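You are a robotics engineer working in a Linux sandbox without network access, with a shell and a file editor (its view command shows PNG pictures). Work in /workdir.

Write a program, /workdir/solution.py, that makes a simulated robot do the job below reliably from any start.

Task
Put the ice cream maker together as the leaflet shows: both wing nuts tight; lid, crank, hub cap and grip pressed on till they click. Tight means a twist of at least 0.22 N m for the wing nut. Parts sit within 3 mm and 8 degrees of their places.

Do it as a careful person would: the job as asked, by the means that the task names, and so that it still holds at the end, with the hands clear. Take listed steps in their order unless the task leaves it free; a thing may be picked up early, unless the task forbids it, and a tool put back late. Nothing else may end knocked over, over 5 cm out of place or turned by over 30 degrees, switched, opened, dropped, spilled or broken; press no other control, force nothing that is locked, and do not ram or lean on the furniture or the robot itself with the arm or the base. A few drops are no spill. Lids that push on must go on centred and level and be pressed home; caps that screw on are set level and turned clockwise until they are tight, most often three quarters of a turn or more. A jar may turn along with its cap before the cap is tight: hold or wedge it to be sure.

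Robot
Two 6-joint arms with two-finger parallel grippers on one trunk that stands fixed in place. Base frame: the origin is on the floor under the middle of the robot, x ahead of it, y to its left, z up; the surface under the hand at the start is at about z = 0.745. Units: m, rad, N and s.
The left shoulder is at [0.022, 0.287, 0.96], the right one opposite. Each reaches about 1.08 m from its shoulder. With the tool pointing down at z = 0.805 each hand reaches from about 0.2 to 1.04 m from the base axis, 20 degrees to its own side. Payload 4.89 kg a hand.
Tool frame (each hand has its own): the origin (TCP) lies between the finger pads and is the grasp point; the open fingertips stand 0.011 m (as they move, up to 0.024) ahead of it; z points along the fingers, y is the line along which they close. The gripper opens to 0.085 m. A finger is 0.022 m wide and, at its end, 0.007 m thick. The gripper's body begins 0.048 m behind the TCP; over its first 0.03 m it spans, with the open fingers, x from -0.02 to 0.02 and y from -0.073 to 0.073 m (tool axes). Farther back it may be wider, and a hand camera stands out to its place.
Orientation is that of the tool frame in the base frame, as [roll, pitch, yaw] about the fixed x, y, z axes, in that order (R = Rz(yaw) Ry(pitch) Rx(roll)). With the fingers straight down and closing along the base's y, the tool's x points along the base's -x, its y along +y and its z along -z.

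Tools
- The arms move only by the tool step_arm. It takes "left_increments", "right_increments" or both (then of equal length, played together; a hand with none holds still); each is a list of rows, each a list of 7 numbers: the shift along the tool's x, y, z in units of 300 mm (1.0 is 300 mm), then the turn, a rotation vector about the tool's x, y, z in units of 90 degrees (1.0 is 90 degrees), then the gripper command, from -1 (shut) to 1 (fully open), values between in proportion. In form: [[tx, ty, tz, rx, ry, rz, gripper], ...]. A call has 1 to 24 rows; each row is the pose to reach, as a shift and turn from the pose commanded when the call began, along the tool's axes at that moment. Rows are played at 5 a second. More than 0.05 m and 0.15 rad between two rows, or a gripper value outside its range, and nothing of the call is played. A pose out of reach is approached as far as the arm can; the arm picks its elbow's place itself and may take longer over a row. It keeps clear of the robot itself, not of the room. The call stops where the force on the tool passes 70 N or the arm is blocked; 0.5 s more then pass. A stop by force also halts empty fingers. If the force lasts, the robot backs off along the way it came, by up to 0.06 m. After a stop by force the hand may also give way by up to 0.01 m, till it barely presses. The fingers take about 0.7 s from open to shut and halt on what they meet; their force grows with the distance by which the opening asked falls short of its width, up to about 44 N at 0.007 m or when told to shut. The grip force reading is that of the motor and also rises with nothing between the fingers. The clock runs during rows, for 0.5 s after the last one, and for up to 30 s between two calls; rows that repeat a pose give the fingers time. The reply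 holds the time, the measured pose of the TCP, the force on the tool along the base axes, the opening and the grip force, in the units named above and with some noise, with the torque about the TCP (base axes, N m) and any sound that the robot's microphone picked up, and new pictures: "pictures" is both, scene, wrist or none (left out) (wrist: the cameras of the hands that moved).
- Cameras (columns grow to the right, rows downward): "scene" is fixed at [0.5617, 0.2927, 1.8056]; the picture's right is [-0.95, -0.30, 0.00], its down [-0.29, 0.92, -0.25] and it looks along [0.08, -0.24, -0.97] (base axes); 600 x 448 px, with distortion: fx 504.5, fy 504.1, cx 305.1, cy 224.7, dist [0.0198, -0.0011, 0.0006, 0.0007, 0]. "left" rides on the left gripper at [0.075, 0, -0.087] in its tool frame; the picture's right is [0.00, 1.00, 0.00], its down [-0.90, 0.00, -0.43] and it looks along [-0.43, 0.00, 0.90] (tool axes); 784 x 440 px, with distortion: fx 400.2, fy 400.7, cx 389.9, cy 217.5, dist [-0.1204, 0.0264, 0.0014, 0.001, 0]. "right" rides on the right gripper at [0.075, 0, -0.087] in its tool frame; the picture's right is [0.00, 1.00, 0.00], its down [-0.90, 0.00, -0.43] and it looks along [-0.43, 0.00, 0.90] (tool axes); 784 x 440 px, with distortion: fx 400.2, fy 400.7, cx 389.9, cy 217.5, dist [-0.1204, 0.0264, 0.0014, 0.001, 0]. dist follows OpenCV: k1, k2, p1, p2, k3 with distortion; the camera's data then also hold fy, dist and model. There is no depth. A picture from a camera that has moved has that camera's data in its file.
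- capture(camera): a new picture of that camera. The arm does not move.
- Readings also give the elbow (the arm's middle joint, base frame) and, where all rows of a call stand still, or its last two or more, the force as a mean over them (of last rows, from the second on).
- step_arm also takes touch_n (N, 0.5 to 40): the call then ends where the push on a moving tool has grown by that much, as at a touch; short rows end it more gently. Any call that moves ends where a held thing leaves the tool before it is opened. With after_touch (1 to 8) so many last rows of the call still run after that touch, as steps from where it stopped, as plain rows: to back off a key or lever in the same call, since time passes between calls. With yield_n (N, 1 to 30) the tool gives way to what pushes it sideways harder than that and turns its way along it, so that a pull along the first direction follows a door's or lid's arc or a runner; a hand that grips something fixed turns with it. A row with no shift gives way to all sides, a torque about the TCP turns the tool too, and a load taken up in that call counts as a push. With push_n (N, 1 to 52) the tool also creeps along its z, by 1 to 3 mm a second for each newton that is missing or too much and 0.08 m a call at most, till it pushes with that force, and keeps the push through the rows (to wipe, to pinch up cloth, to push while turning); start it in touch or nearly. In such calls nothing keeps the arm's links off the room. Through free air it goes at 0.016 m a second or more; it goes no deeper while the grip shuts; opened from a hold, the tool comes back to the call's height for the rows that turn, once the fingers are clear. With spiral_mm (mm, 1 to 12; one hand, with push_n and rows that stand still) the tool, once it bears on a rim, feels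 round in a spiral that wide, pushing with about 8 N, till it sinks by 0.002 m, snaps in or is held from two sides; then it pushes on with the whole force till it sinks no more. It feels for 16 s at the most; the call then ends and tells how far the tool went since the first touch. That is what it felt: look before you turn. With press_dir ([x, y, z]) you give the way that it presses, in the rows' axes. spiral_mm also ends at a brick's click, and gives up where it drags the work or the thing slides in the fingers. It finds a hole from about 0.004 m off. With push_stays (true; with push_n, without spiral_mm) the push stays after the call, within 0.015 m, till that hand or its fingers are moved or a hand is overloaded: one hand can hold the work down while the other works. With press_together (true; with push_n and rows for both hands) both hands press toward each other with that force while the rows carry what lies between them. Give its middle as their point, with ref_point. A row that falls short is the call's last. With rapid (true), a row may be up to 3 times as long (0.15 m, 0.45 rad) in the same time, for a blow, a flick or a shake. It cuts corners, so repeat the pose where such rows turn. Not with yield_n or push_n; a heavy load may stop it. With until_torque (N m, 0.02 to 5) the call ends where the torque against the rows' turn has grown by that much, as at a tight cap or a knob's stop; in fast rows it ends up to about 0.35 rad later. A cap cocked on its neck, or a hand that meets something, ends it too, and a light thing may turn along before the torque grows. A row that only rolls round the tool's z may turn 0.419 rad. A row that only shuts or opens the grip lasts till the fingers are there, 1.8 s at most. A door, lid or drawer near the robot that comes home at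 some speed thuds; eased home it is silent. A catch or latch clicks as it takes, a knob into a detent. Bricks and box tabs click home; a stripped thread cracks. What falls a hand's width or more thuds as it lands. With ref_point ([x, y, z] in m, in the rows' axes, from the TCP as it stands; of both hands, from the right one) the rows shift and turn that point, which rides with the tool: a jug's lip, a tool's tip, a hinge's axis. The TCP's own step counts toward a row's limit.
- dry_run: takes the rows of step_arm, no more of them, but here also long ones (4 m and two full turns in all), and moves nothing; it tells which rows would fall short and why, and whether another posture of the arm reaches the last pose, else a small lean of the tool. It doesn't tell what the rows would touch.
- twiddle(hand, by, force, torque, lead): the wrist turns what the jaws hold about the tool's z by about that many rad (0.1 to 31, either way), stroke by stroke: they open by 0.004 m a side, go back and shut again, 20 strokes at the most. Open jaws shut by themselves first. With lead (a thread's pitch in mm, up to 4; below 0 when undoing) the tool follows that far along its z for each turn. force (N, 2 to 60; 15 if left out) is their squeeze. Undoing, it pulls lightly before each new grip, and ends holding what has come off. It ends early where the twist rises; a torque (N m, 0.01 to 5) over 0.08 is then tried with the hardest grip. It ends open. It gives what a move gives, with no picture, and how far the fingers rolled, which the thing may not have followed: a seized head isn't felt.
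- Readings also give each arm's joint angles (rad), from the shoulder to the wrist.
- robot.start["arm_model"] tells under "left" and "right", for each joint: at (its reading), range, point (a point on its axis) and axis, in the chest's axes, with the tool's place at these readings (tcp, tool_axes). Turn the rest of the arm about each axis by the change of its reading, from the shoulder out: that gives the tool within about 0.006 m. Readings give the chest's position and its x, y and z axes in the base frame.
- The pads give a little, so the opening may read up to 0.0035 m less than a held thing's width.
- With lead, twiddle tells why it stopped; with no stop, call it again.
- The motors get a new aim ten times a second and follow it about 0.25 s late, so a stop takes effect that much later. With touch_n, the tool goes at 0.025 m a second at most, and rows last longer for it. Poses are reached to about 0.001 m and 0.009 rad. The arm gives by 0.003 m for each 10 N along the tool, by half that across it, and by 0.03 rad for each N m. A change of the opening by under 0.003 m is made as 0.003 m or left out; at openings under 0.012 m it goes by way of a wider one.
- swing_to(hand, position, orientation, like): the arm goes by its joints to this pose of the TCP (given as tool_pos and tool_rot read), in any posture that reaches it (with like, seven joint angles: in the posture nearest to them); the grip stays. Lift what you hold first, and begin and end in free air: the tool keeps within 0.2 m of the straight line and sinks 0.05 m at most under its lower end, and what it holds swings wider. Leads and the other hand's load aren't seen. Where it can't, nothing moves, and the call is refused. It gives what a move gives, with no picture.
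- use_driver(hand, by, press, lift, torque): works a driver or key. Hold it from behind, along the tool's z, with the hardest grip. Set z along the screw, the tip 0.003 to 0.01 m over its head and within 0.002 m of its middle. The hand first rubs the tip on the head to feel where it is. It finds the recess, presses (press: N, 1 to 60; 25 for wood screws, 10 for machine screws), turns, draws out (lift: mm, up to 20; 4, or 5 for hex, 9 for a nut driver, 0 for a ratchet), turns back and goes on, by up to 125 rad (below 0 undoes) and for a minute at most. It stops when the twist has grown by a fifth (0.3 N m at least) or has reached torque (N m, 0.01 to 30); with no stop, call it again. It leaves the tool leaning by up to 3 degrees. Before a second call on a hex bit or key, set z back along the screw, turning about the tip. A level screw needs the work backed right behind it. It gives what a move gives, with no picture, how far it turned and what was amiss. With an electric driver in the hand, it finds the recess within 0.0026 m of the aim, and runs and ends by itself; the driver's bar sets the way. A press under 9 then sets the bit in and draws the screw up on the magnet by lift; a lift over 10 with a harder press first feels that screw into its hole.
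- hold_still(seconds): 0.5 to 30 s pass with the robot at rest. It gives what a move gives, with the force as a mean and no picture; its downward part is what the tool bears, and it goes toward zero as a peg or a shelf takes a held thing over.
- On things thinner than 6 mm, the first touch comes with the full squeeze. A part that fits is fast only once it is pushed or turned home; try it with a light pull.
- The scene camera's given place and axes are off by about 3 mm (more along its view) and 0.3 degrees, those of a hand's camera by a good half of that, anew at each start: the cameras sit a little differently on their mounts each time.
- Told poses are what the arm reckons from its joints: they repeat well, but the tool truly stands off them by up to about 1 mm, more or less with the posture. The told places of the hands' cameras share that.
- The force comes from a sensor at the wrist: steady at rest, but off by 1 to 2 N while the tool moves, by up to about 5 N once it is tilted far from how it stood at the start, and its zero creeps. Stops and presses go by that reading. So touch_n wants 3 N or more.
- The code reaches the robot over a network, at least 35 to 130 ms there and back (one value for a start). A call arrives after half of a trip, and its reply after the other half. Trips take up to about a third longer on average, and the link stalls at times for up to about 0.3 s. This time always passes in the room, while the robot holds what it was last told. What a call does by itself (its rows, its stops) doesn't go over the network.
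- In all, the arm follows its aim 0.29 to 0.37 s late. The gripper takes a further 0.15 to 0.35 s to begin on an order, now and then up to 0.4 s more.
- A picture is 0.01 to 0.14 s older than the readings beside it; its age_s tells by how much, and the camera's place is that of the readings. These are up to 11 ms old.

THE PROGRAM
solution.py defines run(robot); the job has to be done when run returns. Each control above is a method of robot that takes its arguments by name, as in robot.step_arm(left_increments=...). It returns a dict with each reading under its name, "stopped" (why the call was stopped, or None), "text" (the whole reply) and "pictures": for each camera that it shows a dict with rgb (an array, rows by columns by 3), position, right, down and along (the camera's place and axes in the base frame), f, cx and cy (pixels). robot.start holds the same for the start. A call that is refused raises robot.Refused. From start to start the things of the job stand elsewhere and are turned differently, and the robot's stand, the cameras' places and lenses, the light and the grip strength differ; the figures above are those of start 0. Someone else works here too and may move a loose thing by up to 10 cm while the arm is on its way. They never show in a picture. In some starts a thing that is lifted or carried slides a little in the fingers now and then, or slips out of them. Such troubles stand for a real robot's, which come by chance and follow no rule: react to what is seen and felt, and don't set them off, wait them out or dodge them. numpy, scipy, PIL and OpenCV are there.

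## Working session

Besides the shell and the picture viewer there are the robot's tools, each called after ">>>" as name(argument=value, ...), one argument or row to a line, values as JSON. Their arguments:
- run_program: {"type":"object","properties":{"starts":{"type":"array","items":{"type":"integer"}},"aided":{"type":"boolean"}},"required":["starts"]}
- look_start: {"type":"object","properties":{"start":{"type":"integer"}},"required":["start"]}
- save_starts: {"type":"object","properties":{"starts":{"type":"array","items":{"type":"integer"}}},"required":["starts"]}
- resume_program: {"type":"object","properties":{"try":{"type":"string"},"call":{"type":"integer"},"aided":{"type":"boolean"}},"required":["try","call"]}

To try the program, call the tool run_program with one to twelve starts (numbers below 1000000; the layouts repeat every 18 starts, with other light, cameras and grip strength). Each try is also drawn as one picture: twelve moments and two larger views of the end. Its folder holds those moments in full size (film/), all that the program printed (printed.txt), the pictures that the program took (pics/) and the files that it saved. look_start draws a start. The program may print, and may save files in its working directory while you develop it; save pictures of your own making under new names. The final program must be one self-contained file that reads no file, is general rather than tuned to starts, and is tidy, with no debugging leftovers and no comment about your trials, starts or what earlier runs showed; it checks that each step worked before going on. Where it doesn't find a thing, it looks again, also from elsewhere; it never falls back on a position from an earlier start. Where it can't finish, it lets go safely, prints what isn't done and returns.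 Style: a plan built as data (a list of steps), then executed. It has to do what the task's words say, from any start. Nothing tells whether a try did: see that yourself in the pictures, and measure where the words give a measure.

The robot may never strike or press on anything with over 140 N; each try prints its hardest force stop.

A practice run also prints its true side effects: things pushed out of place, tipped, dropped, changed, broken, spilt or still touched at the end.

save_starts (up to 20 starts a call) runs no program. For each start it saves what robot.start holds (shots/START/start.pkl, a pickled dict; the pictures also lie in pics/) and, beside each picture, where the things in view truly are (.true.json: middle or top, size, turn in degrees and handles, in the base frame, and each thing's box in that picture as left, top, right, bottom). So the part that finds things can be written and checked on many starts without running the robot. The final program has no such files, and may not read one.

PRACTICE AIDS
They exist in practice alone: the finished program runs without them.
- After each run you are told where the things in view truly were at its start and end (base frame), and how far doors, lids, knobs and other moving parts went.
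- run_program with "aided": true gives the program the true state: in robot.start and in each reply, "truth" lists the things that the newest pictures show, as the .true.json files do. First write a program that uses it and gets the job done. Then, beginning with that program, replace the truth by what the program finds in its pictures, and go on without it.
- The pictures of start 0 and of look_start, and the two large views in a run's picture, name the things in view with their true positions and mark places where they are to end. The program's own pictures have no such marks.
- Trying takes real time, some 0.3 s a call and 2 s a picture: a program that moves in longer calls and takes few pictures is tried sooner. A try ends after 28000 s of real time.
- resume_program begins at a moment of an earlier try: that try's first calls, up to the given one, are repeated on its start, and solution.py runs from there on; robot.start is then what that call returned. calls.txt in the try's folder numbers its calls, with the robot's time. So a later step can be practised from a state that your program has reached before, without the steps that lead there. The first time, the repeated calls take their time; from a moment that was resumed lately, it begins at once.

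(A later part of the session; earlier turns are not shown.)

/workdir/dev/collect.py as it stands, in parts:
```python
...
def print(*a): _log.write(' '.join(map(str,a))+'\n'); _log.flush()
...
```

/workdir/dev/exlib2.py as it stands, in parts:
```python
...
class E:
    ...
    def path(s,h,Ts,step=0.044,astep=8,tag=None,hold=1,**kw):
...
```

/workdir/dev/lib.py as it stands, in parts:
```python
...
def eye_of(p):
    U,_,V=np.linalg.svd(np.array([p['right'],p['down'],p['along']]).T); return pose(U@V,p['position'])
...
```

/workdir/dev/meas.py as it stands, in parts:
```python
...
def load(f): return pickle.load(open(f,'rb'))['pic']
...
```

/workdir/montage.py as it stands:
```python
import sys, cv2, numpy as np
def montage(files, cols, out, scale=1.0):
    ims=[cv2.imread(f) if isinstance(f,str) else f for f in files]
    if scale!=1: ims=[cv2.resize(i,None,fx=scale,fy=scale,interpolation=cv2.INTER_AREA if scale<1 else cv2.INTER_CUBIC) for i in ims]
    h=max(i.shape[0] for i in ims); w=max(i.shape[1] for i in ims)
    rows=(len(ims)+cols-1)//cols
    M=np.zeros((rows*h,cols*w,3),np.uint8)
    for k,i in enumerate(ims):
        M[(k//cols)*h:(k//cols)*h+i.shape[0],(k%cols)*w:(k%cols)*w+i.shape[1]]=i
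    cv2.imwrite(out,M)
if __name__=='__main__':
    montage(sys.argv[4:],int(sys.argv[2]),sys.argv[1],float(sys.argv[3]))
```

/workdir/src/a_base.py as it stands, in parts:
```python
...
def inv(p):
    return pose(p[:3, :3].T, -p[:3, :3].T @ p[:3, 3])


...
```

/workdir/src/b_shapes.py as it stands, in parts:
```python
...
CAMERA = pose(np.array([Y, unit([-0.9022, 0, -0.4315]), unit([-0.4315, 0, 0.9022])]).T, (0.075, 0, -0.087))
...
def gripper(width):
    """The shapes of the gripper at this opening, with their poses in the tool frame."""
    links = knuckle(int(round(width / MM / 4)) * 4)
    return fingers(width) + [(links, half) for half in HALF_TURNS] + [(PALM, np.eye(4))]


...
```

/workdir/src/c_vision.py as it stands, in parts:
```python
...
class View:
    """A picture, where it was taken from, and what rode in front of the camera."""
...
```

>>> run_program(
  starts=[30,31,32,33,34,35],
  aided=true,
)

```text
start 30: the program ran to its end; ended at 103 s after 83 calls; force stops 0; side effects: none; picture: runs/013_start30/film.png
truly, at the start (base frame, m): ice cream maker tub middle [0.663, 0.099, 0.826], turned 113.0 degrees; cream can middle [0.74, 0.46, 0.807], turned -90.0 degrees; dasher middle [0.764, 0.298, 0.841], turned -139.0 degrees; freezer bridge middle [0.77, -0.19, 0.769], turned -90.0 degrees; shaft bushing middle [0.819, 0.46, 0.755], turned -69.0 degrees; cream can lid middle [0.623, 0.418, 0.767], turned 83.0 degrees; wing nut middle [0.662, -0.075, 0.765], turned -158.0 degrees; wing nut middle [0.645, -0.145, 0.765], turned 154.0 degrees; freezer crank middle [0.59, -0.138, 0.777], turned -90.0 degrees; hub cap middle [0.825, -0.234, 0.754], turned -64.0 degrees; crank grip middle [0.559, -0.253, 0.768], turned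 37.0 degrees; second ice cream maker parts board middle [0.67, -0.19, 0.759], turned -90.0 degrees; first ice cream maker parts board middle [0.67, 0.39, 0.756], turned -90.0 degrees
truly, at the end (base frame, m): ice cream maker tub middle [0.663, 0.099, 0.826], turned 113.0 degrees; cream can middle [0.74, 0.46, 0.807], turned -90.0 degrees; dasher middle [0.764, 0.298, 0.841], turned -139.0 degrees; freezer bridge middle [0.77, -0.19, 0.769], turned -90.0 degrees; shaft bushing middle [0.819, 0.46, 0.755], turned -69.0 degrees; cream can lid middle [0.623, 0.418, 0.767], turned 83.0 degrees; wing nut middle [0.662, -0.075, 0.765], turned -158.0 degrees; wing nut middle [0.645, -0.145, 0.765], turned 154.0 degrees; freezer crank middle [0.59, -0.138, 0.777], turned -90.0 degrees; hub cap middle [0.825, -0.234, 0.754], turned -64.0 degrees; crank grip middle [0.559, -0.253, 0.768], turned 37.0 degrees; first ice cream maker parts board middle [0.67, 0.39, 0.756], turned -90.0 degrees

start 31: the program ran to its end; ended at 101 s after 83 calls; force stops 0; side effects: none; picture: runs/013_start31/film.png
truly, at the start (base frame, m): ice cream maker tub middle [0.712, -0.012, 0.826], turned 175.0 degrees; cream can middle [0.714, 0.382, 0.807], turned 92.0 degrees; dasher middle [0.765, 0.162, 0.841], turned -178.0 degrees; freezer bridge middle [0.886, -0.302, 0.751], turned -90.0 degrees; shaft bushing middle [0.846, 0.23, 0.755], turned 144.0 degrees; cream can lid middle [0.581, 0.338, 0.767], turned -120.0 degrees; wing nut middle [0.65, -0.145, 0.759], turned -113.0 degrees; wing nut middle [0.561, -0.213, 0.754], turned -128.0 degrees; freezer crank middle [0.64, -0.238, 0.777], turned -90.0 degrees; hub cap middle [0.774, -0.4, 0.764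], turned 102.0 degrees; crank grip middle [0.716, -0.338, 0.768], turned 107.0 degrees; second ice cream maker parts board middle [0.72, -0.29, 0.759], turned -90.0 degrees; first ice cream maker parts board middle [0.691, 0.278, 0.756], turned -84.0 degrees
truly, at the end (base frame, m): ice cream maker tub middle [0.712, -0.012, 0.826], turned 175.0 degrees; cream can middle [0.714, 0.382, 0.807], turned 92.0 degrees; dasher middle [0.765, 0.162, 0.841], turned -178.0 degrees; freezer bridge middle [0.886, -0.302, 0.751], turned -90.0 degrees; shaft bushing middle [0.846, 0.23, 0.755], turned 144.0 degrees; cream can lid middle [0.581, 0.338, 0.767], turned -120.0 degrees; wing nut middle [0.65, -0.145, 0.759], turned -113.0 degrees; wing nut middle [0.561, -0.213, 0.754], turned -128.0 degrees; freezer crank middle [0.64, -0.238, 0.777], turned -90.0 degrees; hub cap middle [0.774, -0.4, 0.764], turned 102.0 degrees; crank grip middle [0.716, -0.338, 0.768], turned 107.0 degrees

start 32: the program ran to its end; ended at 106 s after 83 calls; force stops 0; side effects: none; picture: runs/013_start32/film.png
truly, at the start (base frame, m): ice cream maker tub middle [0.649, -0.015, 0.826], turned -92.0 degrees; cream can middle [0.675, 0.349, 0.807], turned -88.0 degrees; dasher middle [0.742, 0.187, 0.841], turned -49.0 degrees; freezer bridge middle [0.815, -0.227, 0.765], turned -111.0 degrees; shaft bushing middle [0.546, 0.209, 0.765], turned 25.0 degrees; cream can lid middle [0.566, 0.386, 0.767], turned 166.0 degrees; wing nut middle [0.629, -0.24, 0.765], turned -21.0 degrees; wing nut middle [0.509, -0.16, 0.753], turned 78.0 degrees; freezer crank middle [0.529, -0.283, 0.762], turned 41.0 degrees; hub cap middle [0.638, -0.411, 0.764], turned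 112.0 degrees; crank grip middle [0.643, -0.328, 0.768], turned 32.0 degrees; second ice cream maker parts board middle [0.673, -0.301, 0.759], turned -93.0 degrees; first ice cream maker parts board middle [0.678, 0.298, 0.756], turned -93.0 degrees
truly, at the end (base frame, m): ice cream maker tub middle [0.649, -0.015, 0.826], turned -92.0 degrees; cream can middle [0.675, 0.349, 0.807], turned -88.0 degrees; dasher middle [0.742, 0.187, 0.841], turned -49.0 degrees; freezer bridge middle [0.815, -0.227, 0.765], turned -111.0 degrees; shaft bushing middle [0.546, 0.209, 0.765], turned 25.0 degrees; cream can lid middle [0.566, 0.386, 0.767], turned 166.0 degrees; wing nut middle [0.629, -0.24, 0.765], turned -21.0 degrees; wing nut middle [0.509, -0.16, 0.753], turned 78.0 degrees; freezer crank middle [0.529, -0.283, 0.762], turned 41.0 degrees; hub cap middle [0.638, -0.411, 0.764], turned 112.0 degrees; crank grip middle [0.643, -0.328, 0.768], turned 32.0 degrees; second ice cream maker parts board middle [0.673, -0.301, 0.759], turned -93.0 degrees; first ice cream maker parts board middle [0.678, 0.298, 0.756], turned -93.0 degrees

start 33: the program ran to its end; ended at 104 s after 83 calls; force stops 0; side effects: none; picture: runs/013_start33/film.png
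truly, at the start (base frame, m): ice cream maker tub middle [0.614, 0.085, 0.826], turned -95.0 degrees; cream can middle [0.709, 0.413, 0.807], turned 98.0 degrees; dasher middle [0.738, 0.304, 0.841], turned 58.0 degrees; freezer bridge middle [0.733, -0.155, 0.769], turned 78.0 degrees; shaft bushing middle [0.769, 0.506, 0.755], turned 95.0 degrees; cream can lid middle [0.505, 0.485, 0.767], turned -125.0 degrees; wing nut middle [0.626, -0.071, 0.765], turned -89.0 degrees; wing nut middle [0.567, -0.208, 0.765], turned 43.0 degrees; freezer crank middle [0.472, -0.157, 0.762], turned 46.0 degrees; hub cap middle [0.587, -0.304, 0.764], turned -25.0 degrees; crank grip middle [0.71, -0.344, 0.758], turned -75.0 degrees; second ice cream maker parts board middle [0.62, -0.19, 0.759], turned -90.0 degrees; first ice cream maker parts board middle [0.619, 0.426, 0.756], turned -91.0 degrees; ice cream maker leaflet middle [0.969, 0.191, 0.878], turned -82.0 degrees
truly, at the end (base frame, m): ice cream maker tub middle [0.614, 0.085, 0.826], turned -95.0 degrees; cream can middle [0.709, 0.413, 0.807], turned 98.0 degrees; dasher middle [0.738, 0.304, 0.841], turned 58.0 degrees; freezer bridge middle [0.733, -0.155, 0.769], turned 78.0 degrees; shaft bushing middle [0.769, 0.506, 0.755], turned 95.0 degrees; cream can lid middle [0.505, 0.485, 0.767], turned -125.0 degrees; wing nut middle [0.626, -0.071, 0.765], turned -89.0 degrees; wing nut middle [0.567, -0.208, 0.765], turned 43.0 degrees; freezer crank middle [0.472, -0.157, 0.762], turned 46.0 degrees; hub cap middle [0.587, -0.304, 0.764], turned -25.0 degrees; crank grip middle [0.71, -0.344, 0.758], turned -75.0 degrees; first ice cream maker parts board middle [0.619, 0.426, 0.756], turned -91.0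 degrees

start 34: the program ran to its end; ended at 106 s after 83 calls; force stops 0; side effects: none; picture: runs/013_start34/film.png
truly, at the start (base frame, m): ice cream maker tub middle [0.79, -0.05, 0.826], turned -90.0 degrees; cream can middle [0.759, 0.349, 0.807], turned 12.0 degrees; dasher middle [0.787, 0.129, 0.841], turned -121.0 degrees; freezer bridge middle [0.875, -0.317, 0.769], turned -86.0 degrees; shaft bushing middle [0.929, 0.365, 0.757], turned 61.0 degrees; cream can lid middle [0.634, 0.328, 0.767], turned -116.0 degrees; wing nut middle [0.782, -0.213, 0.765], turned -110.0 degrees; wing nut middle [0.624, -0.325, 0.759], turned -3.0 degrees; freezer crank middle [0.656, -0.208, 0.764], turned -100.0 degrees; hub cap middle [0.816, -0.497, 0.754], turned 131.0 degrees; crank grip middle [0.729, -0.355, 0.768], turned 104.0 degrees; second ice cream maker parts board middle [0.775, -0.325, 0.759], turned -86.0 degrees; first ice cream maker parts board middle [0.77, 0.24, 0.756], turned -90.0 degrees
truly, at the end (base frame, m): ice cream maker tub middle [0.79, -0.05, 0.826], turned -90.0 degrees; cream can middle [0.759, 0.349, 0.807], turned 12.0 degrees; dasher middle [0.787, 0.129, 0.841], turned -121.0 degrees; freezer bridge middle [0.875, -0.317, 0.769], turned -86.0 degrees; shaft bushing middle [0.929, 0.365, 0.757], turned 61.0 degrees; cream can lid middle [0.634, 0.328, 0.767], turned -116.0 degrees; wing nut middle [0.782, -0.213, 0.765], turned -110.0 degrees; wing nut middle [0.624, -0.325, 0.759], turned -3.0 degrees; freezer crank middle [0.656, -0.208, 0.764], turned -100.0 degrees; hub cap middle [0.816, -0.497, 0.754], turned 131.0 degrees; crank grip middle [0.729, -0.355, 0.768], turned 104.0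 degrees

start 35: the program ran to its end; ended at 99 s after 83 calls; force stops 0; side effects: none; picture: runs/013_start35/film.png
truly, at the start (base frame, m): ice cream maker tub middle [0.767, 0.015, 0.826], turned -88.0 degrees; cream can middle [0.907, 0.334, 0.807], turned 98.0 degrees; dasher middle [0.778, 0.196, 0.841], turned -30.0 degrees; freezer bridge middle [0.851, -0.291, 0.769], turned -90.0 degrees; shaft bushing middle [0.67, 0.204, 0.765], turned 176.0 degrees; cream can lid middle [0.669, 0.359, 0.767], turned 50.0 degrees; wing nut middle [0.784, -0.143, 0.757], turned 121.0 degrees; wing nut middle [0.62, -0.216, 0.765], turned 53.0 degrees; freezer crank middle [0.671, -0.239, 0.777], turned -90.0 degrees; hub cap middle [0.934, -0.34, 0.754], turned 129.0 degrees; crank grip middle [0.755, -0.376, 0.768], turned 93.0 degrees; second ice cream maker parts board middle [0.751, -0.291, 0.759], turned -90.0 degrees; first ice cream maker parts board middle [0.778, 0.298, 0.756], turned -95.0 degrees
truly, at the end (base frame, m): ice cream maker tub middle [0.767, 0.015, 0.826], turned -88.0 degrees; cream can middle [0.907, 0.334, 0.807], turned 98.0 degrees; dasher middle [0.778, 0.196, 0.841], turned -30.0 degrees; freezer bridge middle [0.851, -0.291, 0.769], turned -90.0 degrees; shaft bushing middle [0.67, 0.204, 0.765], turned 176.0 degrees; cream can lid middle [0.669, 0.359, 0.767], turned 50.0 degrees; wing nut middle [0.784, -0.143, 0.757], turned 121.0 degrees; wing nut middle [0.62, -0.216, 0.765], turned 53.0 degrees; freezer crank middle [0.671, -0.239, 0.777], turned -90.0 degrees; hub cap middle [0.934, -0.34, 0.754], turned 129.0 degrees; crank grip middle [0.755, -0.376, 0.768], turned 93.0 degrees
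```

```bash
cd /workdir; mkdir -p data; for d in runs/012_* runs/013_*; do cp $d/data.pkl data/${d##*start}.pkl; done; du -sh data runs; df -h . | tail -1; cat >> dev/lib.py <<'E'
def dview(p,eye,w=0.085):
    T=eye_of(p)@inv(CAMERA)
    return View(p,eye,[(s,T@a) for s,a in gripper(w)])
def dataset(st): return pickle.load(open(f'/workdir/data/{st}.pkl','rb'))
E
python - <<'E'
import sys; sys.path.insert(0,'/workdir/dev')
from lib import *
d=dataset(27); ims=[]
for k in (2,1,0):
    for h in('left','right'): ims.append(d['survey'][h][k][0]['rgb'][::-1,::-1,::-1].copy())
montage(ims,2,'/workdir/v/a.png')
for st in range(18,36): print(st,dataset(st)['truth'].get('ice cream maker leaflet'))
E
```

```text
708M	data
1.5G	runs
/dev/vda        252G  3.7G   78G   5% /
18 {'name': 'ice cream maker leaflet', 'centre': [1.091, -0.003, 0.878], 'size': [0.42, 0.193, 0.265], 'yaw': -95.0, 'tilt': 0, 'foot_top_z': [0.745, 1.01]}
19 {'name': 'ice cream maker leaflet', 'centre': [1.097, 0.097, 0.878], 'size': [0.42, 0.193, 0.265], 'yaw': -92.0, 'tilt': 0, 'foot_top_z': [0.745, 1.01]}
20 {'name': 'ice cream maker leaflet', 'centre': [1.099, 0.088, 0.878], 'size': [0.42, 0.193, 0.265], 'yaw': -99.0, 'tilt': 0, 'foot_top_z': [0.745, 1.01]}
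21 {'name': 'ice cream maker leaflet', 'centre': [1.041, -0.098, 0.878], 'size': [0.42, 0.193, 0.265], 'yaw': -109.0, 'tilt': 0, 'foot_top_z': [0.745, 1.01]}
22 {'name': 'ice cream maker leaflet', 'centre': [1.117, -0.055, 0.878], 'size': [0.42, 0.193, 0.265], 'yaw': -81.0, 'tilt': 0, 'foot_top_z': [0.745, 1.01]}
23 {'name': 'ice cream maker leaflet', 'centre': [1.072, 0.065, 0.878], 'size': [0.42, 0.193, 0.265], 'yaw': -106.0, 'tilt': 0, 'foot_top_z': [0.745, 1.01]}
24 {'name': 'ice cream maker leaflet', 'centre': [1.077, 0.095, 0.878], 'size': [0.42, 0.193, 0.265], 'yaw': -88.0, 'tilt': 0, 'foot_top_z': [0.745, 1.01]}
25 {'name': 'ice cream maker leaflet', 'centre': [1.046, 0.033, 0.878], 'size': [0.42, 0.193, 0.265], 'yaw': -87.0, 'tilt': 0, 'foot_top_z': [0.745, 1.01]}
26 {'name': 'ice cream maker leaflet', 'centre': [1.084, 0.038, 0.878], 'size': [0.42, 0.193, 0.265], 'yaw': -89.0, 'tilt': 0, 'foot_top_z': [0.745, 1.01]}
27 {'name': 'ice cream maker leaflet', 'centre': [1.116, 0.058, 0.878], 'size': [0.42, 0.193, 0.265], 'yaw': -82.0, 'tilt': 0, 'foot_top_z': [0.745, 1.01]}
28 {'name': 'ice cream maker leaflet', 'centre': [0.969, -0.145, 0.878], 'size': [0.42, 0.193, 0.265], 'yaw': -82.0, 'tilt': 0, 'foot_top_z': [0.745, 1.01]}
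29 {'name': 'ice cream maker leaflet', 'centre': [1.122, 0.077, 0.878], 'size': [0.42, 0.193, 0.265], 'yaw': -91.0, 'tilt': 0, 'foot_top_z': [0.745, 1.01]}
30 {'name': 'ice cream maker leaflet', 'centre': [0.998, 0.051, 0.878], 'size': [0.42, 0.193, 0.265], 'yaw': -89.0, 'tilt': 0, 'foot_top_z': [0.745, 1.01]}
31 {'name': 'ice cream maker leaflet', 'centre': [1.058, 0.093, 0.878], 'size': [0.42, 0.193, 0.265], 'yaw': -79.0, 'tilt': 0, 'foot_top_z': [0.745, 1.01]}
32 {'name': 'ice cream maker leaflet', 'centre': [1.016, 0.103, 0.878], 'size': [0.42, 0.193, 0.265], 'yaw': -95.0, 'tilt': 0, 'foot_top_z': [0.745, 1.01]}
33 {'name': 'ice cream maker leaflet', 'centre': [0.969, 0.191, 0.878], 'size': [0.42, 0.193, 0.265], 'yaw': -82.0, 'tilt': 0, 'foot_top_z': [0.745, 1.01]}
34 {'name': 'ice cream maker leaflet', 'centre': [1.093, -0.094, 0.878], 'size': [0.42, 0.193, 0.265], 'yaw': -98.0, 'tilt': 0, 'foot_top_z': [0.745, 1.01]}
35 {'name': 'ice cream maker leaflet', 'centre': [1.123, 0.042, 0.878], 'size': [0.42, 0.193, 0.265], 'yaw': -75.0, 'tilt': 0, 'foot_top_z': [0.745, 1.01]}
```

View /workdir/v/a.png

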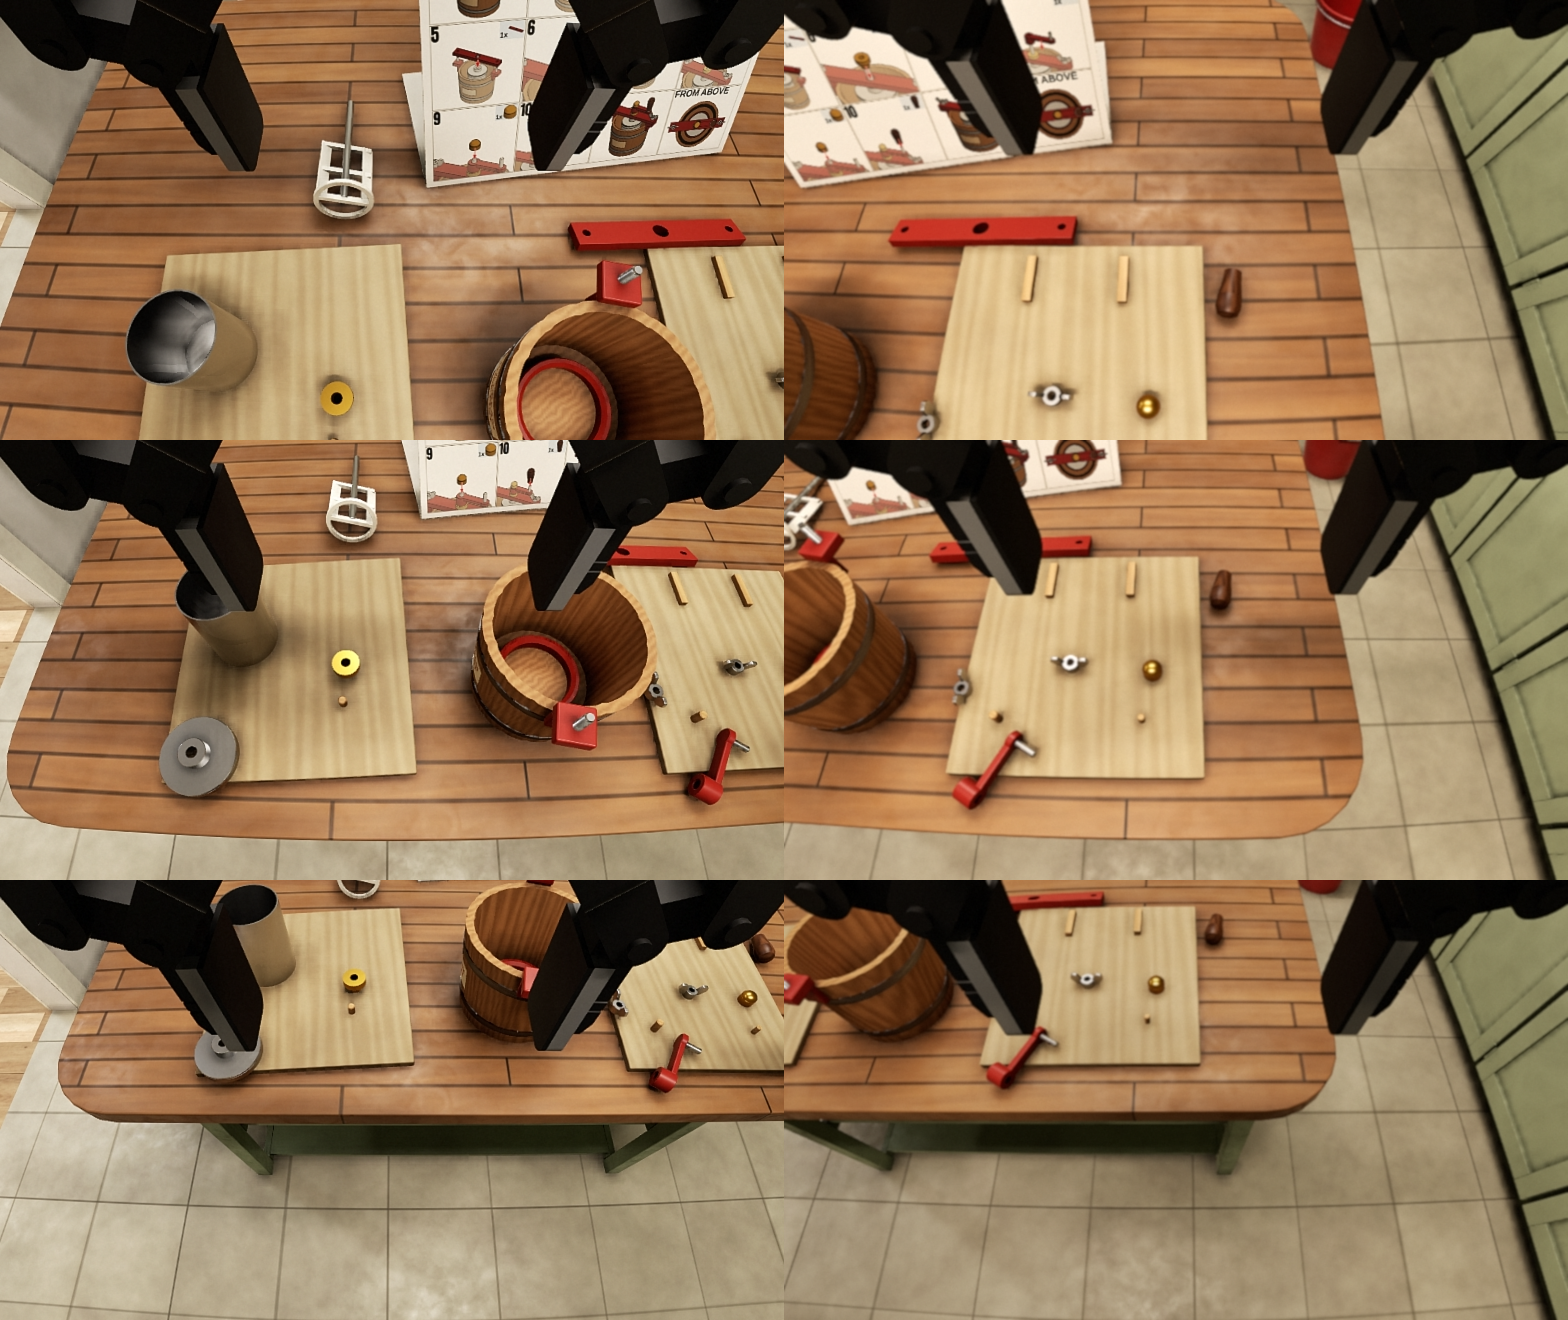

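```bash
cd /workdir; ls -la . src dev data | head -100; wc -l src/*.py dev/*.py; cat src/a_base.py src/b_shapes.py
```

```text
.:
total 84
drwxr-xr-x 10 agent agent  4096 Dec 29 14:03 .
drwxr-xr-x 22 root  root   4096 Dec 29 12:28 ..
drwxr-xr-x  2 agent agent  4096 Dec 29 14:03 data
drwxr-xr-x  2 agent agent  4096 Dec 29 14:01 dev
-rw-r--r--  1 agent agent   649 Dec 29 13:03 montage.py
drwxr-xr-x  2 agent agent  4096 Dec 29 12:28 pics
drwxr-xr-x 32 agent agent  4096 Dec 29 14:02 runs
drwxr-xr-x 40 agent agent  4096 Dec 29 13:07 shots
-rw-r--r--  1 agent agent 38032 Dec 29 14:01 solution.py
drwxr-xr-x  2 agent agent  4096 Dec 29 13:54 src
drwxr-xr-x  3 agent agent  4096 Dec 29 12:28 start0
drwxr-xr-x  2 agent agent  4096 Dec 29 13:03 v

data:
total 724400
drwxr-xr-x  2 agent agent     4096 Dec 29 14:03 .
drwxr-xr-x 10 agent agent     4096 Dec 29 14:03 ..
-rw-r--r--  1 agent agent 41209347 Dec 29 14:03 18.pkl
-rw-r--r--  1 agent agent 41209328 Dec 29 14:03 19.pkl
-rw-r--r--  1 agent agent 41209347 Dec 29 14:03 20.pkl
-rw-r--r--  1 agent agent 41209347 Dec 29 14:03 21.pkl
-rw-r--r--  1 agent agent 41209328 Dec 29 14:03 22.pkl
-rw-r--r--  1 agent agent 41209328 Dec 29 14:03 23.pkl
-rw-r--r--  1 agent agent 41209347 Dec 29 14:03 24.pkl
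-rw-r--r--  1 agent agent 41209347 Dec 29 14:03 25.pkl
-rw-r--r--  1 agent agent 41209328 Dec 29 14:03 26.pkl
-rw-r--r--  1 agent agent 41209328 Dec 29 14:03 27.pkl
-rw-r--r--  1 agent agent 41209328 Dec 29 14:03 28.pkl
-rw-r--r--  1 agent agent 41209347 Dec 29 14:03 29.pkl
-rw-r--r--  1 agent agent 41209328 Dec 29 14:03 30.pkl
-rw-r--r--  1 agent agent 41209347 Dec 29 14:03 31.pkl
-rw-r--r--  1 agent agent 41209328 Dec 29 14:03 32.pkl
-rw-r--r--  1 agent agent 41209328 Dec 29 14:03 33.pkl
-rw-r--r--  1 agent agent 41209328 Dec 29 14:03 34.pkl
-rw-r--r--  1 agent agent 41209347 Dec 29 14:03 35.pkl

dev:
total 92
drwxr-xr-x  2 agent agent 4096 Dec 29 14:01 .
drwxr-xr-x 10 agent agent 4096 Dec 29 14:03 ..
-rw-r--r--  1 agent agent 3149 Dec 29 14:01 collect.py
-rw-r--r--  1 agent agent  673 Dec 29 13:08 e1.py
-rw-r--r--  1 agent agent 1473 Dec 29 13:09 e2.py
-rw-r--r--  1 agent agent 1968 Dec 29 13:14 e3.py
-rw-r--r--  1 agent agent  866 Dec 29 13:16 e4.py
-rw-r--r--  1 agent agent 1221 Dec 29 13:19 e5.py
-rw-r--r--  1 agent agent 1738 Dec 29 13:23 e6.py
-rw-r--r--  1 agent agent 3630 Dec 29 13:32 e7.py
-rw-r--r--  1 agent agent 2240 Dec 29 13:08 exlib.py
-rw-r--r--  1 agent agent 3633 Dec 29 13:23 exlib2.py
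-rw-r--r--  1 agent agent 1487 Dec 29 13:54 fake.py
-rw-r--r--  1 agent agent 2121 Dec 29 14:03 lib.py
-rw-r--r--  1 agent agent  873 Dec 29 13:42 m1.py
-rw-r--r--  1 agent agent  827 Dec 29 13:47 m2.py
-rw-r--r--  1 agent agent 1445 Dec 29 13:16 meas.py
-rw-r--r--  1 agent agent  318 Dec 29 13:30 sheet.py
-rw-r--r--  1 agent agent  925 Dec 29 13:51 t1.py
-rw-r--r--  1 agent agent 1910 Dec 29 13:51 t2.py
-rw-r--r--  1 agent agent 1519 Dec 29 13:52 t3.py
-rw-r--r--  1 agent agent  172 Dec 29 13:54 t4.py
-rw-r--r--  1 agent agent  972 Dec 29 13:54 t5.py

src:
total 48
drwxr-xr-x  2 agent agent  4096 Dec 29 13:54 .
drwxr-xr-x 10 agent agent  4096 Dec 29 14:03 ..
-rw-r--r--  1 agent agent  2472 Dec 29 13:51 a_base.py
-rw-r--r--  1 agent agent 11722 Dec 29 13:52 b_shapes.py
-rw-r--r--  1 agent agent  8683 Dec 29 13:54 c_vision.py
-rw-r--r--  1 agent agent 12006 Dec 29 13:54 e_arm.py
   96 src/a_base.py
  242 src/b_shapes.py
  181 src/c_vision.py
  242 src/e_arm.py
   54 dev/collect.py
   13 dev/e1.py
   28 dev/e2.py
   33 dev/e3.py
   17 dev/e4.py
   22 dev/e5.py
   30 dev/e6.py
   60 dev/e7.py
   42 dev/exlib.py
   60 dev/exlib2.py
   26 dev/fake.py
   31 dev/lib.py
   13 dev/m1.py
   20 dev/m2.py
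   26 dev/meas.py
    9 dev/sheet.py
   13 dev/t1.py
   32 dev/t2.py
   26 dev/t3.py
    5 dev/t4.py
   18 dev/t5.py
 1339 total
"""Put the ice cream maker together as its leaflet shows.

The hand cameras find every part by fitting its shape to the edges in several
pictures. A part that lies wrongly is stood up first. Then it is picked up,
measured again in the fingers, put in its place by sight and touch, and
checked. The job is the list PLAN near the end of this file.
"""
import copy
import functools
import itertools
from dataclasses import dataclass, field

import cv2
import numpy as np
from scipy.spatial import ConvexHull
from scipy.spatial.transform import Rotation

# ---------------------------------------------------------------- geometry

MM = 0.001
X, Y, Z = np.eye(3)


def unit(v):
    v = np.asarray(v, float)
    return v / np.maximum(np.linalg.norm(v, axis=-1, keepdims=True), 1e-12)


def norm(v):
    return np.linalg.norm(v, axis=-1)


def pose(rot=np.eye(3), at=(0, 0, 0)):
    out = np.eye(4)
    out[:3, :3], out[:3, 3] = rot, at
    return out


def shift(*xyz):
    return pose(at=np.ravel(xyz))


def turn(axis, degrees):
    return pose(Rotation.from_rotvec(unit(axis) * np.radians(degrees)).as_matrix())


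def inv(p):
    return pose(p[:3, :3].T, -p[:3, :3].T @ p[:3, 3])


def carry(p, points):
    """The points, moved by a pose or by each of a stack of poses."""
    return points @ np.swapaxes(p[..., :3, :3], -1, -2) + p[..., None, :3, 3]


def rotvec(p):
    return Rotation.from_matrix(p[..., :3, :3]).as_rotvec()


def angle(a, b):
    return np.degrees(np.arccos(np.clip(unit(a) @ unit(b), -1, 1)))


def tilt(p):
    return angle(p[:3, 2], Z)


def heading(v):
    return np.degrees(np.arctan2(v[1], v[0]))


def swing(a, b):
    """The shortest turn that takes direction a to direction b."""
    axis = np.cross(a, b)
    if norm(axis) < 1e-9:
        axis = np.cross(a, X if abs(unit(a)[0]) < 0.9 else Y)
    return turn(axis, angle(a, b))


def about(point, p):
    """The turn p, made about a point."""
    return shift(point) @ p @ shift(-np.asarray(point))


def blend(a, b, shares):
    """Poses on the straight way from a to b."""
    shares = np.atleast_1d(shares)[:, None]
    out = np.tile(np.eye(4), (len(shares), 1, 1))
    out[:, :3, :3] = a[:3, :3] @ Rotation.from_rotvec(shares * rotvec(inv(a) @ b)).as_matrix()
    out[:, :3, 3] = a[:3, 3] + shares * (b[:3, 3] - a[:3, 3])
    return out


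def gap(a, b):
    """Distance and angle in degrees between two poses."""
    return norm(a[:3, 3] - b[:3, 3]), np.degrees(norm(rotvec(inv(a) @ b)))


# ---------------------------------------------------------------- shapes

class Solid:
    """An outline in mm, spun about z or, if depth is given, drawn along z.

    Further outlines are holes. step is the spacing of the points on it.
    """

    def __init__(self, *outlines, depth=None, at=np.eye(4), step=1.5):
        self.loops = []
        for k, outline in enumerate(outlines):
            loop = np.array(outline, float) * MM
            area = cv2.contourArea(np.float32(loop / MM), oriented=True)
            self.loops.append(loop if (area > 0) == (k == 0) else loop[::-1])
        self.depth = None if depth is None else np.array(depth) * MM
        self.at, self.back, self.step = at, inv(at), step * MM
        loops = self.loops if depth else [self.loops[0], self.loops[0] * (-1, 1)]
        self.cell = max(0.15 * MM, np.ptp(loops[0], axis=0).max() / 600)
        self.corner = np.vstack(loops).min(0) - 20 * MM
        size = (np.ptp(np.vstack(loops), axis=0) + 40 * MM) / self.cell
        full = np.zeros(size.astype(int)[::-1], np.uint8)
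        for k, loop in enumerate(loops):
            corners = np.int32(np.round((loop - self.corner) / self.cell * 16))
            cv2.fillPoly(full, [corners], int(k == 0 or not depth), shift=4)
        self.table = self.cell * (cv2.distanceTransform(1 - full, cv2.DIST_L2, 5)
                                  - cv2.distanceTransform(full, cv2.DIST_L2, 5) + full)

    def flat_distance(self, flat):
        cells = (flat - self.corner) / self.cell
        near = np.clip(cells, 0, np.array(self.table.shape[::-1]) - 1)
        index = (near + 0.5).astype(int)
        return self.table[index[:, 1], index[:, 0]] + norm(cells - near) * self.cell

    def distance(self, points):
        p = carry(self.back, points)
        if self.depth is None:
            return self.flat_distance(np.c_[np.hypot(p[:, 0], p[:, 1]), p[:, 2]])
        a = self.flat_distance(p[:, :2])
        b = np.maximum(self.depth[0] - p[:, 2], p[:, 2] - self.depth[1])
        return np.where((a > 0) & (b > 0), np.hypot(a, b), np.maximum(a, b))

    def sweep(self, flat, stations, vector=False):
        """Points or vectors of the outline, taken to these angles or depths."""
        if self.depth is None:
            return np.c_[flat[0] * np.cos(stations), flat[0] * np.sin(stations), flat[1] + 0 * stations]
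        return np.c_[np.tile(flat, (len(stations), 1)), stations * (not vector)]

    def stations(self, flat, least=1):
        """Even stations along the sweep, and the length between two."""
        low, high = (0, 2 * np.pi) if self.depth is None else self.depth
        length = (high - low) * (flat[0] if self.depth is None else 1)
        count = max(least, int(np.ceil(length / self.step)))
        return low + (high - low) * (np.arange(count) + 0.5) / count, length / count

    def sides(self):
        """Each side of the outline: start, run, normal, the normal before it, points on it."""
        for loop in self.loops:
            runs = np.roll(loop, -1, 0) - loop
            normals = unit(runs[:, ::-1] * (1, -1))
            for start, run, normal, before in zip(loop, runs, normals, np.roll(normals, 1, 0)):
                count = int(np.ceil(norm(run) / self.step))
                yield start, run / count, normal, before, start + run * (np.arange(count)[:, None] + 0.5) / count

    def edges(self):
        """Pieces of edge: place, run, the normals at both sides, whether sharp, whether convex."""
        pieces = []

        def add(place, run, one, other, sharp, convex):
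            pieces.append(np.stack(np.broadcast_arrays(place, run, one, other, [sharp, convex, 0]), 1))

        for start, run, normal, before, points in self.sides():
            if self.depth is not None or start[0] > 0:
                where, length = self.stations(start, 1 if self.depth is not None else 16)
                way = Z if self.depth is not None else self.sweep((1, 0), where + np.pi / 2)
                add(self.sweep(start, where), way * length, self.sweep(before, where, True),
                    self.sweep(normal, where, True), normal @ before < 0.75, before @ run < 0)
            for point in points:
                if self.depth is not None:
                    add(self.sweep(point, self.depth), np.r_[run, 0], np.r_[normal, 0], [-Z, Z], True, True)
                elif point[0] > 0 and normal[0] > 0.1:
                    where = np.linspace(0, 2 * np.pi, 36, endpoint=False)
                    add(self.sweep(point, where), self.sweep(run, where), self.sweep(normal, where - np.pi / 36),
                        self.sweep(normal, where + np.pi / 36), False, True)
        out = np.concatenate(pieces)
        out[:, :4] = out[:, :4] @ self.at[:3, :3].T
        out[:, 0] += self.at[:3, 3]
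        return out

    def skin(self):
        """Points all over the surface."""
        out = []
        for start, _, _, _, points in self.sides():
            for point in [start, *points]:
                where = self.stations(point)[0]
                out.append(self.sweep(point, where if self.depth is None else np.r_[where[1:-1], self.depth]))
        if self.depth is not None:
            low, high = self.loops[0].min(0), self.loops[0].max(0)
            grid = np.mgrid[low[0]:high[0]:2 * self.step, low[1]:high[1]:2 * self.step].reshape(2, -1).T
            out += [self.sweep(point, self.depth) for point in grid[self.flat_distance(grid) < -self.step]]
        return carry(self.at, np.vstack(out))


class Shape:
    """Several solids as one thing."""

    def __init__(self, *solids):
        self.solids = solids
        self.skin = np.vstack([solid.skin() for solid in solids])
        self.low, self.high = self.skin.min(0), self.skin.max(0)
        self.middle = (self.low + self.high) / 2
        self.radius = norm(self.skin - self.middle).max()

    def edges(self):
        out = []
        for solid in self.solids:
            edges = solid.edges()
            for other in self.solids:
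                if other is not solid:
                    edges = edges[other.distance(edges[:, 0]) > 0.3 * MM]
            out.append(edges)
        return np.concatenate(out)

    def hull(self):
        return self.skin[ConvexHull(self.skin).vertices]

    def distance(self, points, far=0.05):
        """Signed distance of points in the shape's frame; beyond far it is only a lower bound."""
        out = norm(np.maximum(np.maximum(self.low - points, points - self.high), 0))
        near = out <= far
        if near.any():
            out[near] = np.min([solid.distance(points[near]) for solid in self.solids], 0)
        return out


def circle(radius, x=0, count=24):
    around = np.linspace(0, 2 * np.pi, count, endpoint=False)
    return np.c_[x + radius * np.cos(around), radius * np.sin(around)]


def oblong(x, y):
    return [(x[0], y[0]), (x[1], y[0]), (x[1], y[1]), (x[0], y[1])]


def box(x, y, z, **more):
    return Solid(oblong(x, y), depth=z, **more)


def rod(radius, z, x=0, y=0, **more):
    return Solid(oblong((0, radius), z), at=shift(x * MM, y * MM, 0), **more)


HALF_TURNS = [np.eye(4), turn(Z, 180)]
UPRIGHT = turn(X, 90)  # stands an outline up in the x-z plane
STUD_X, PIN_X = 94, 67

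TUB = Shape(
    Solid([(0, 0), (70, 0), (80, 125), (70.8, 125), (61.5, 16), (0, 16)], step=5),
    Solid([(38.8, 16), (46.5, 16), (46.5, 31.5), (42.8, 31.5), (38.8, 26.5)], step=5),
    *[box((76.5, 107.5), (-15.5, 15.5), (130, 140), at=half, step=2) for half in HALF_TURNS],
    *[box((79, 86), (-14, 14), (103, 130), at=half, step=4) for half in HALF_TURNS],
    *[Solid([(0, 140), (3.8, 140), (3.8, 162), (3, 163), (0, 163)], at=half @ shift(STUD_X * MM, 0, 0))
      for half in HALF_TURNS])
CAN = Shape(Solid([(0, 0), (38, 0), (38, 105), (36, 105), (36, 4), (0, 4)], step=3))
DASHER = Shape(
    rod(5, (2, 172), step=2),
    Solid(oblong((28, 34), (0, 5)), step=3),
    *[box((-29, 29), (-2, 2), (z, z + 6), step=3) for z in (2, 40, 80)],
    *[box((-6, 6), (-1.5, 1.5), (5, 86), at=half @ shift(26 * MM, 0, 0) @ turn(Z, 35), step=3) for half in HALF_TURNS])
LID = Shape(Solid([(39, 0), (42, 0), (42, 11), (14, 11), (14, 24), (5.75, 24), (5.75, 8), (39, 8)], step=2))
BRIDGE = Shape(Solid(oblong((-108, 108), (-17, 17)), circle(9.5), circle(4.8, -STUD_X, 16), circle(4.8, STUD_X, 16),
                     depth=(0, 12), step=3))
BUSHING = Shape(Solid([(5.5, 0), (7.8, 0), (9, 1.5), (9, 12), (15, 12), (15, 21), (5.5, 21)]))
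NUT = Shape(
    Solid([(4.5, 0), (9, 0), (8.5, 11), (4.5, 11)]),
    *[Solid([(6, 1), (14, 3.5), (21.5, 13), (19.5, 18.5), (16, 20), (11, 18.5), (6, 11)], depth=(-2, 2),
            at=half @ UPRIGHT) for half in HALF_TURNS])
CRANK = Shape(
    Solid(oblong((5.5, 13), (0, 22))),
    Solid([(9, -9), (PIN_X, -7), (PIN_X, 7), (9, 9)], depth=(14, 22), step=2),
    rod(10, (14, 22), PIN_X),
    rod(4, (22, 46), PIN_X))
CAP = Shape(Solid([(5.5, 0), (11, 0), (11, 10), (10, 13), (7.5, 16), (4, 17.6), (0, 18), (0, 10), (5.5, 10)]))
GRIP = Shape(Solid([(4.5, 0), (9, 0), (12.5, 28), (13.5, 40), (12.3, 45), (9.5, 50), (0, 50), (0, 26), (4.5, 26)]))
PLATE = box((-135, 135), (-140, 140), (0, 10), step=8)
PEG_BOARD = Shape(PLATE, rod(4.5, (10, 23), 60, -55))
RAIL_BOARD = Shape(
    PLATE, rod(4.5, (10, 28), -80, -80), rod(3.5, (10, 28), 75, -80),
    *[box((x - 5, x + 5), (75, 125), (10, 18), step=3) for x in (-50, 50)])
LEAFLET = Shape(box((-210, 210), (0, 297), (-3, 0), at=turn(X, 64), step=10))


def fingertip(width):
    """How far the fingertips stand ahead of the TCP at this opening."""
    return np.sqrt(0.0575 ** 2 - (width / 2 - 0.0057) ** 2) - 0.033


CAMERA = pose(np.array([Y, unit([-0.9022, 0, -0.4315]), unit([-0.4315, 0, 0.9022])]).T, (0.075, 0, -0.087))
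PAD = [(-11, -37.5), (11, -37.5), (11, -4.5), (10.4, -2.2), (8.8, -0.6), (6.5, 0),
       (-6.5, 0), (-8.8, -0.6), (-10.4, -2.2), (-11, -4.5)]
FINGER = Shape(
    Solid(PAD, depth=(-7.3, 0), at=UPRIGHT, step=3),
    Solid([(7.3, -6.5), (11.5, -6.5), (13, -11), (13, -42), (7.3, -42)], depth=(-7.5, 7.5), at=turn(Z, 90) @ UPRIGHT, step=4))
SIDEWAYS = turn(Z, 90) @ UPRIGHT  # stands an outline up in the y-z plane
PALM = Shape(
    Solid([(-20, -48), (20, -48), (40, -75), (40, -105), (-40, -105), (-40, -75)], depth=(-20, 20), at=SIDEWAYS, step=8),
    rod(38, (-200, -90), step=14),
    box((-56, -36), (-15, 15), (-120, -83), step=10))
HOUSING = Shape(box((-15, 15), (-15, 50), (-26, 2), at=CAMERA, step=8))


@functools.lru_cache(maxsize=None)
def knuckle(width_mm):
    inner, tip = width_mm / 2, fingertip(width_mm * MM) / MM
    outline = [(inner, tip - 38), (inner + 13, tip - 37), (inner + 30, tip - 44), (max(inner + 30, 67), -72),
               (40, -100), (10, -70)]
    return Shape(Solid(outline, depth=(-18, 18), at=SIDEWAYS, step=7))


def fingers(width):
    return [(FINGER, half @ shift(0, width / 2, fingertip(width))) for half in HALF_TURNS]


def gripper(width):
    """The shapes of the gripper at this opening, with their poses in the tool frame."""
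    links = knuckle(int(round(width / MM / 4)) * 4)
    return fingers(width) + [(links, half) for half in HALF_TURNS] + [(PALM, np.eye(4))]


def distance_to(bodies, points, far=0.05):
    """Distance of points from the nearest of these posed shapes."""
    flat = points.reshape(-1, 3)
    out = np.full(len(flat), np.inf)
    low, high = flat.min(0), flat.max(0)
    for shape, at in bodies:
        middle = carry(at, shape.middle[None])[0]
        apart = norm(middle - np.clip(middle, low, high)) - shape.radius
        out = np.minimum(out, apart if apart > far else shape.distance(carry(inv(at), flat), far))
    return out.reshape(points.shape[:-1])
```

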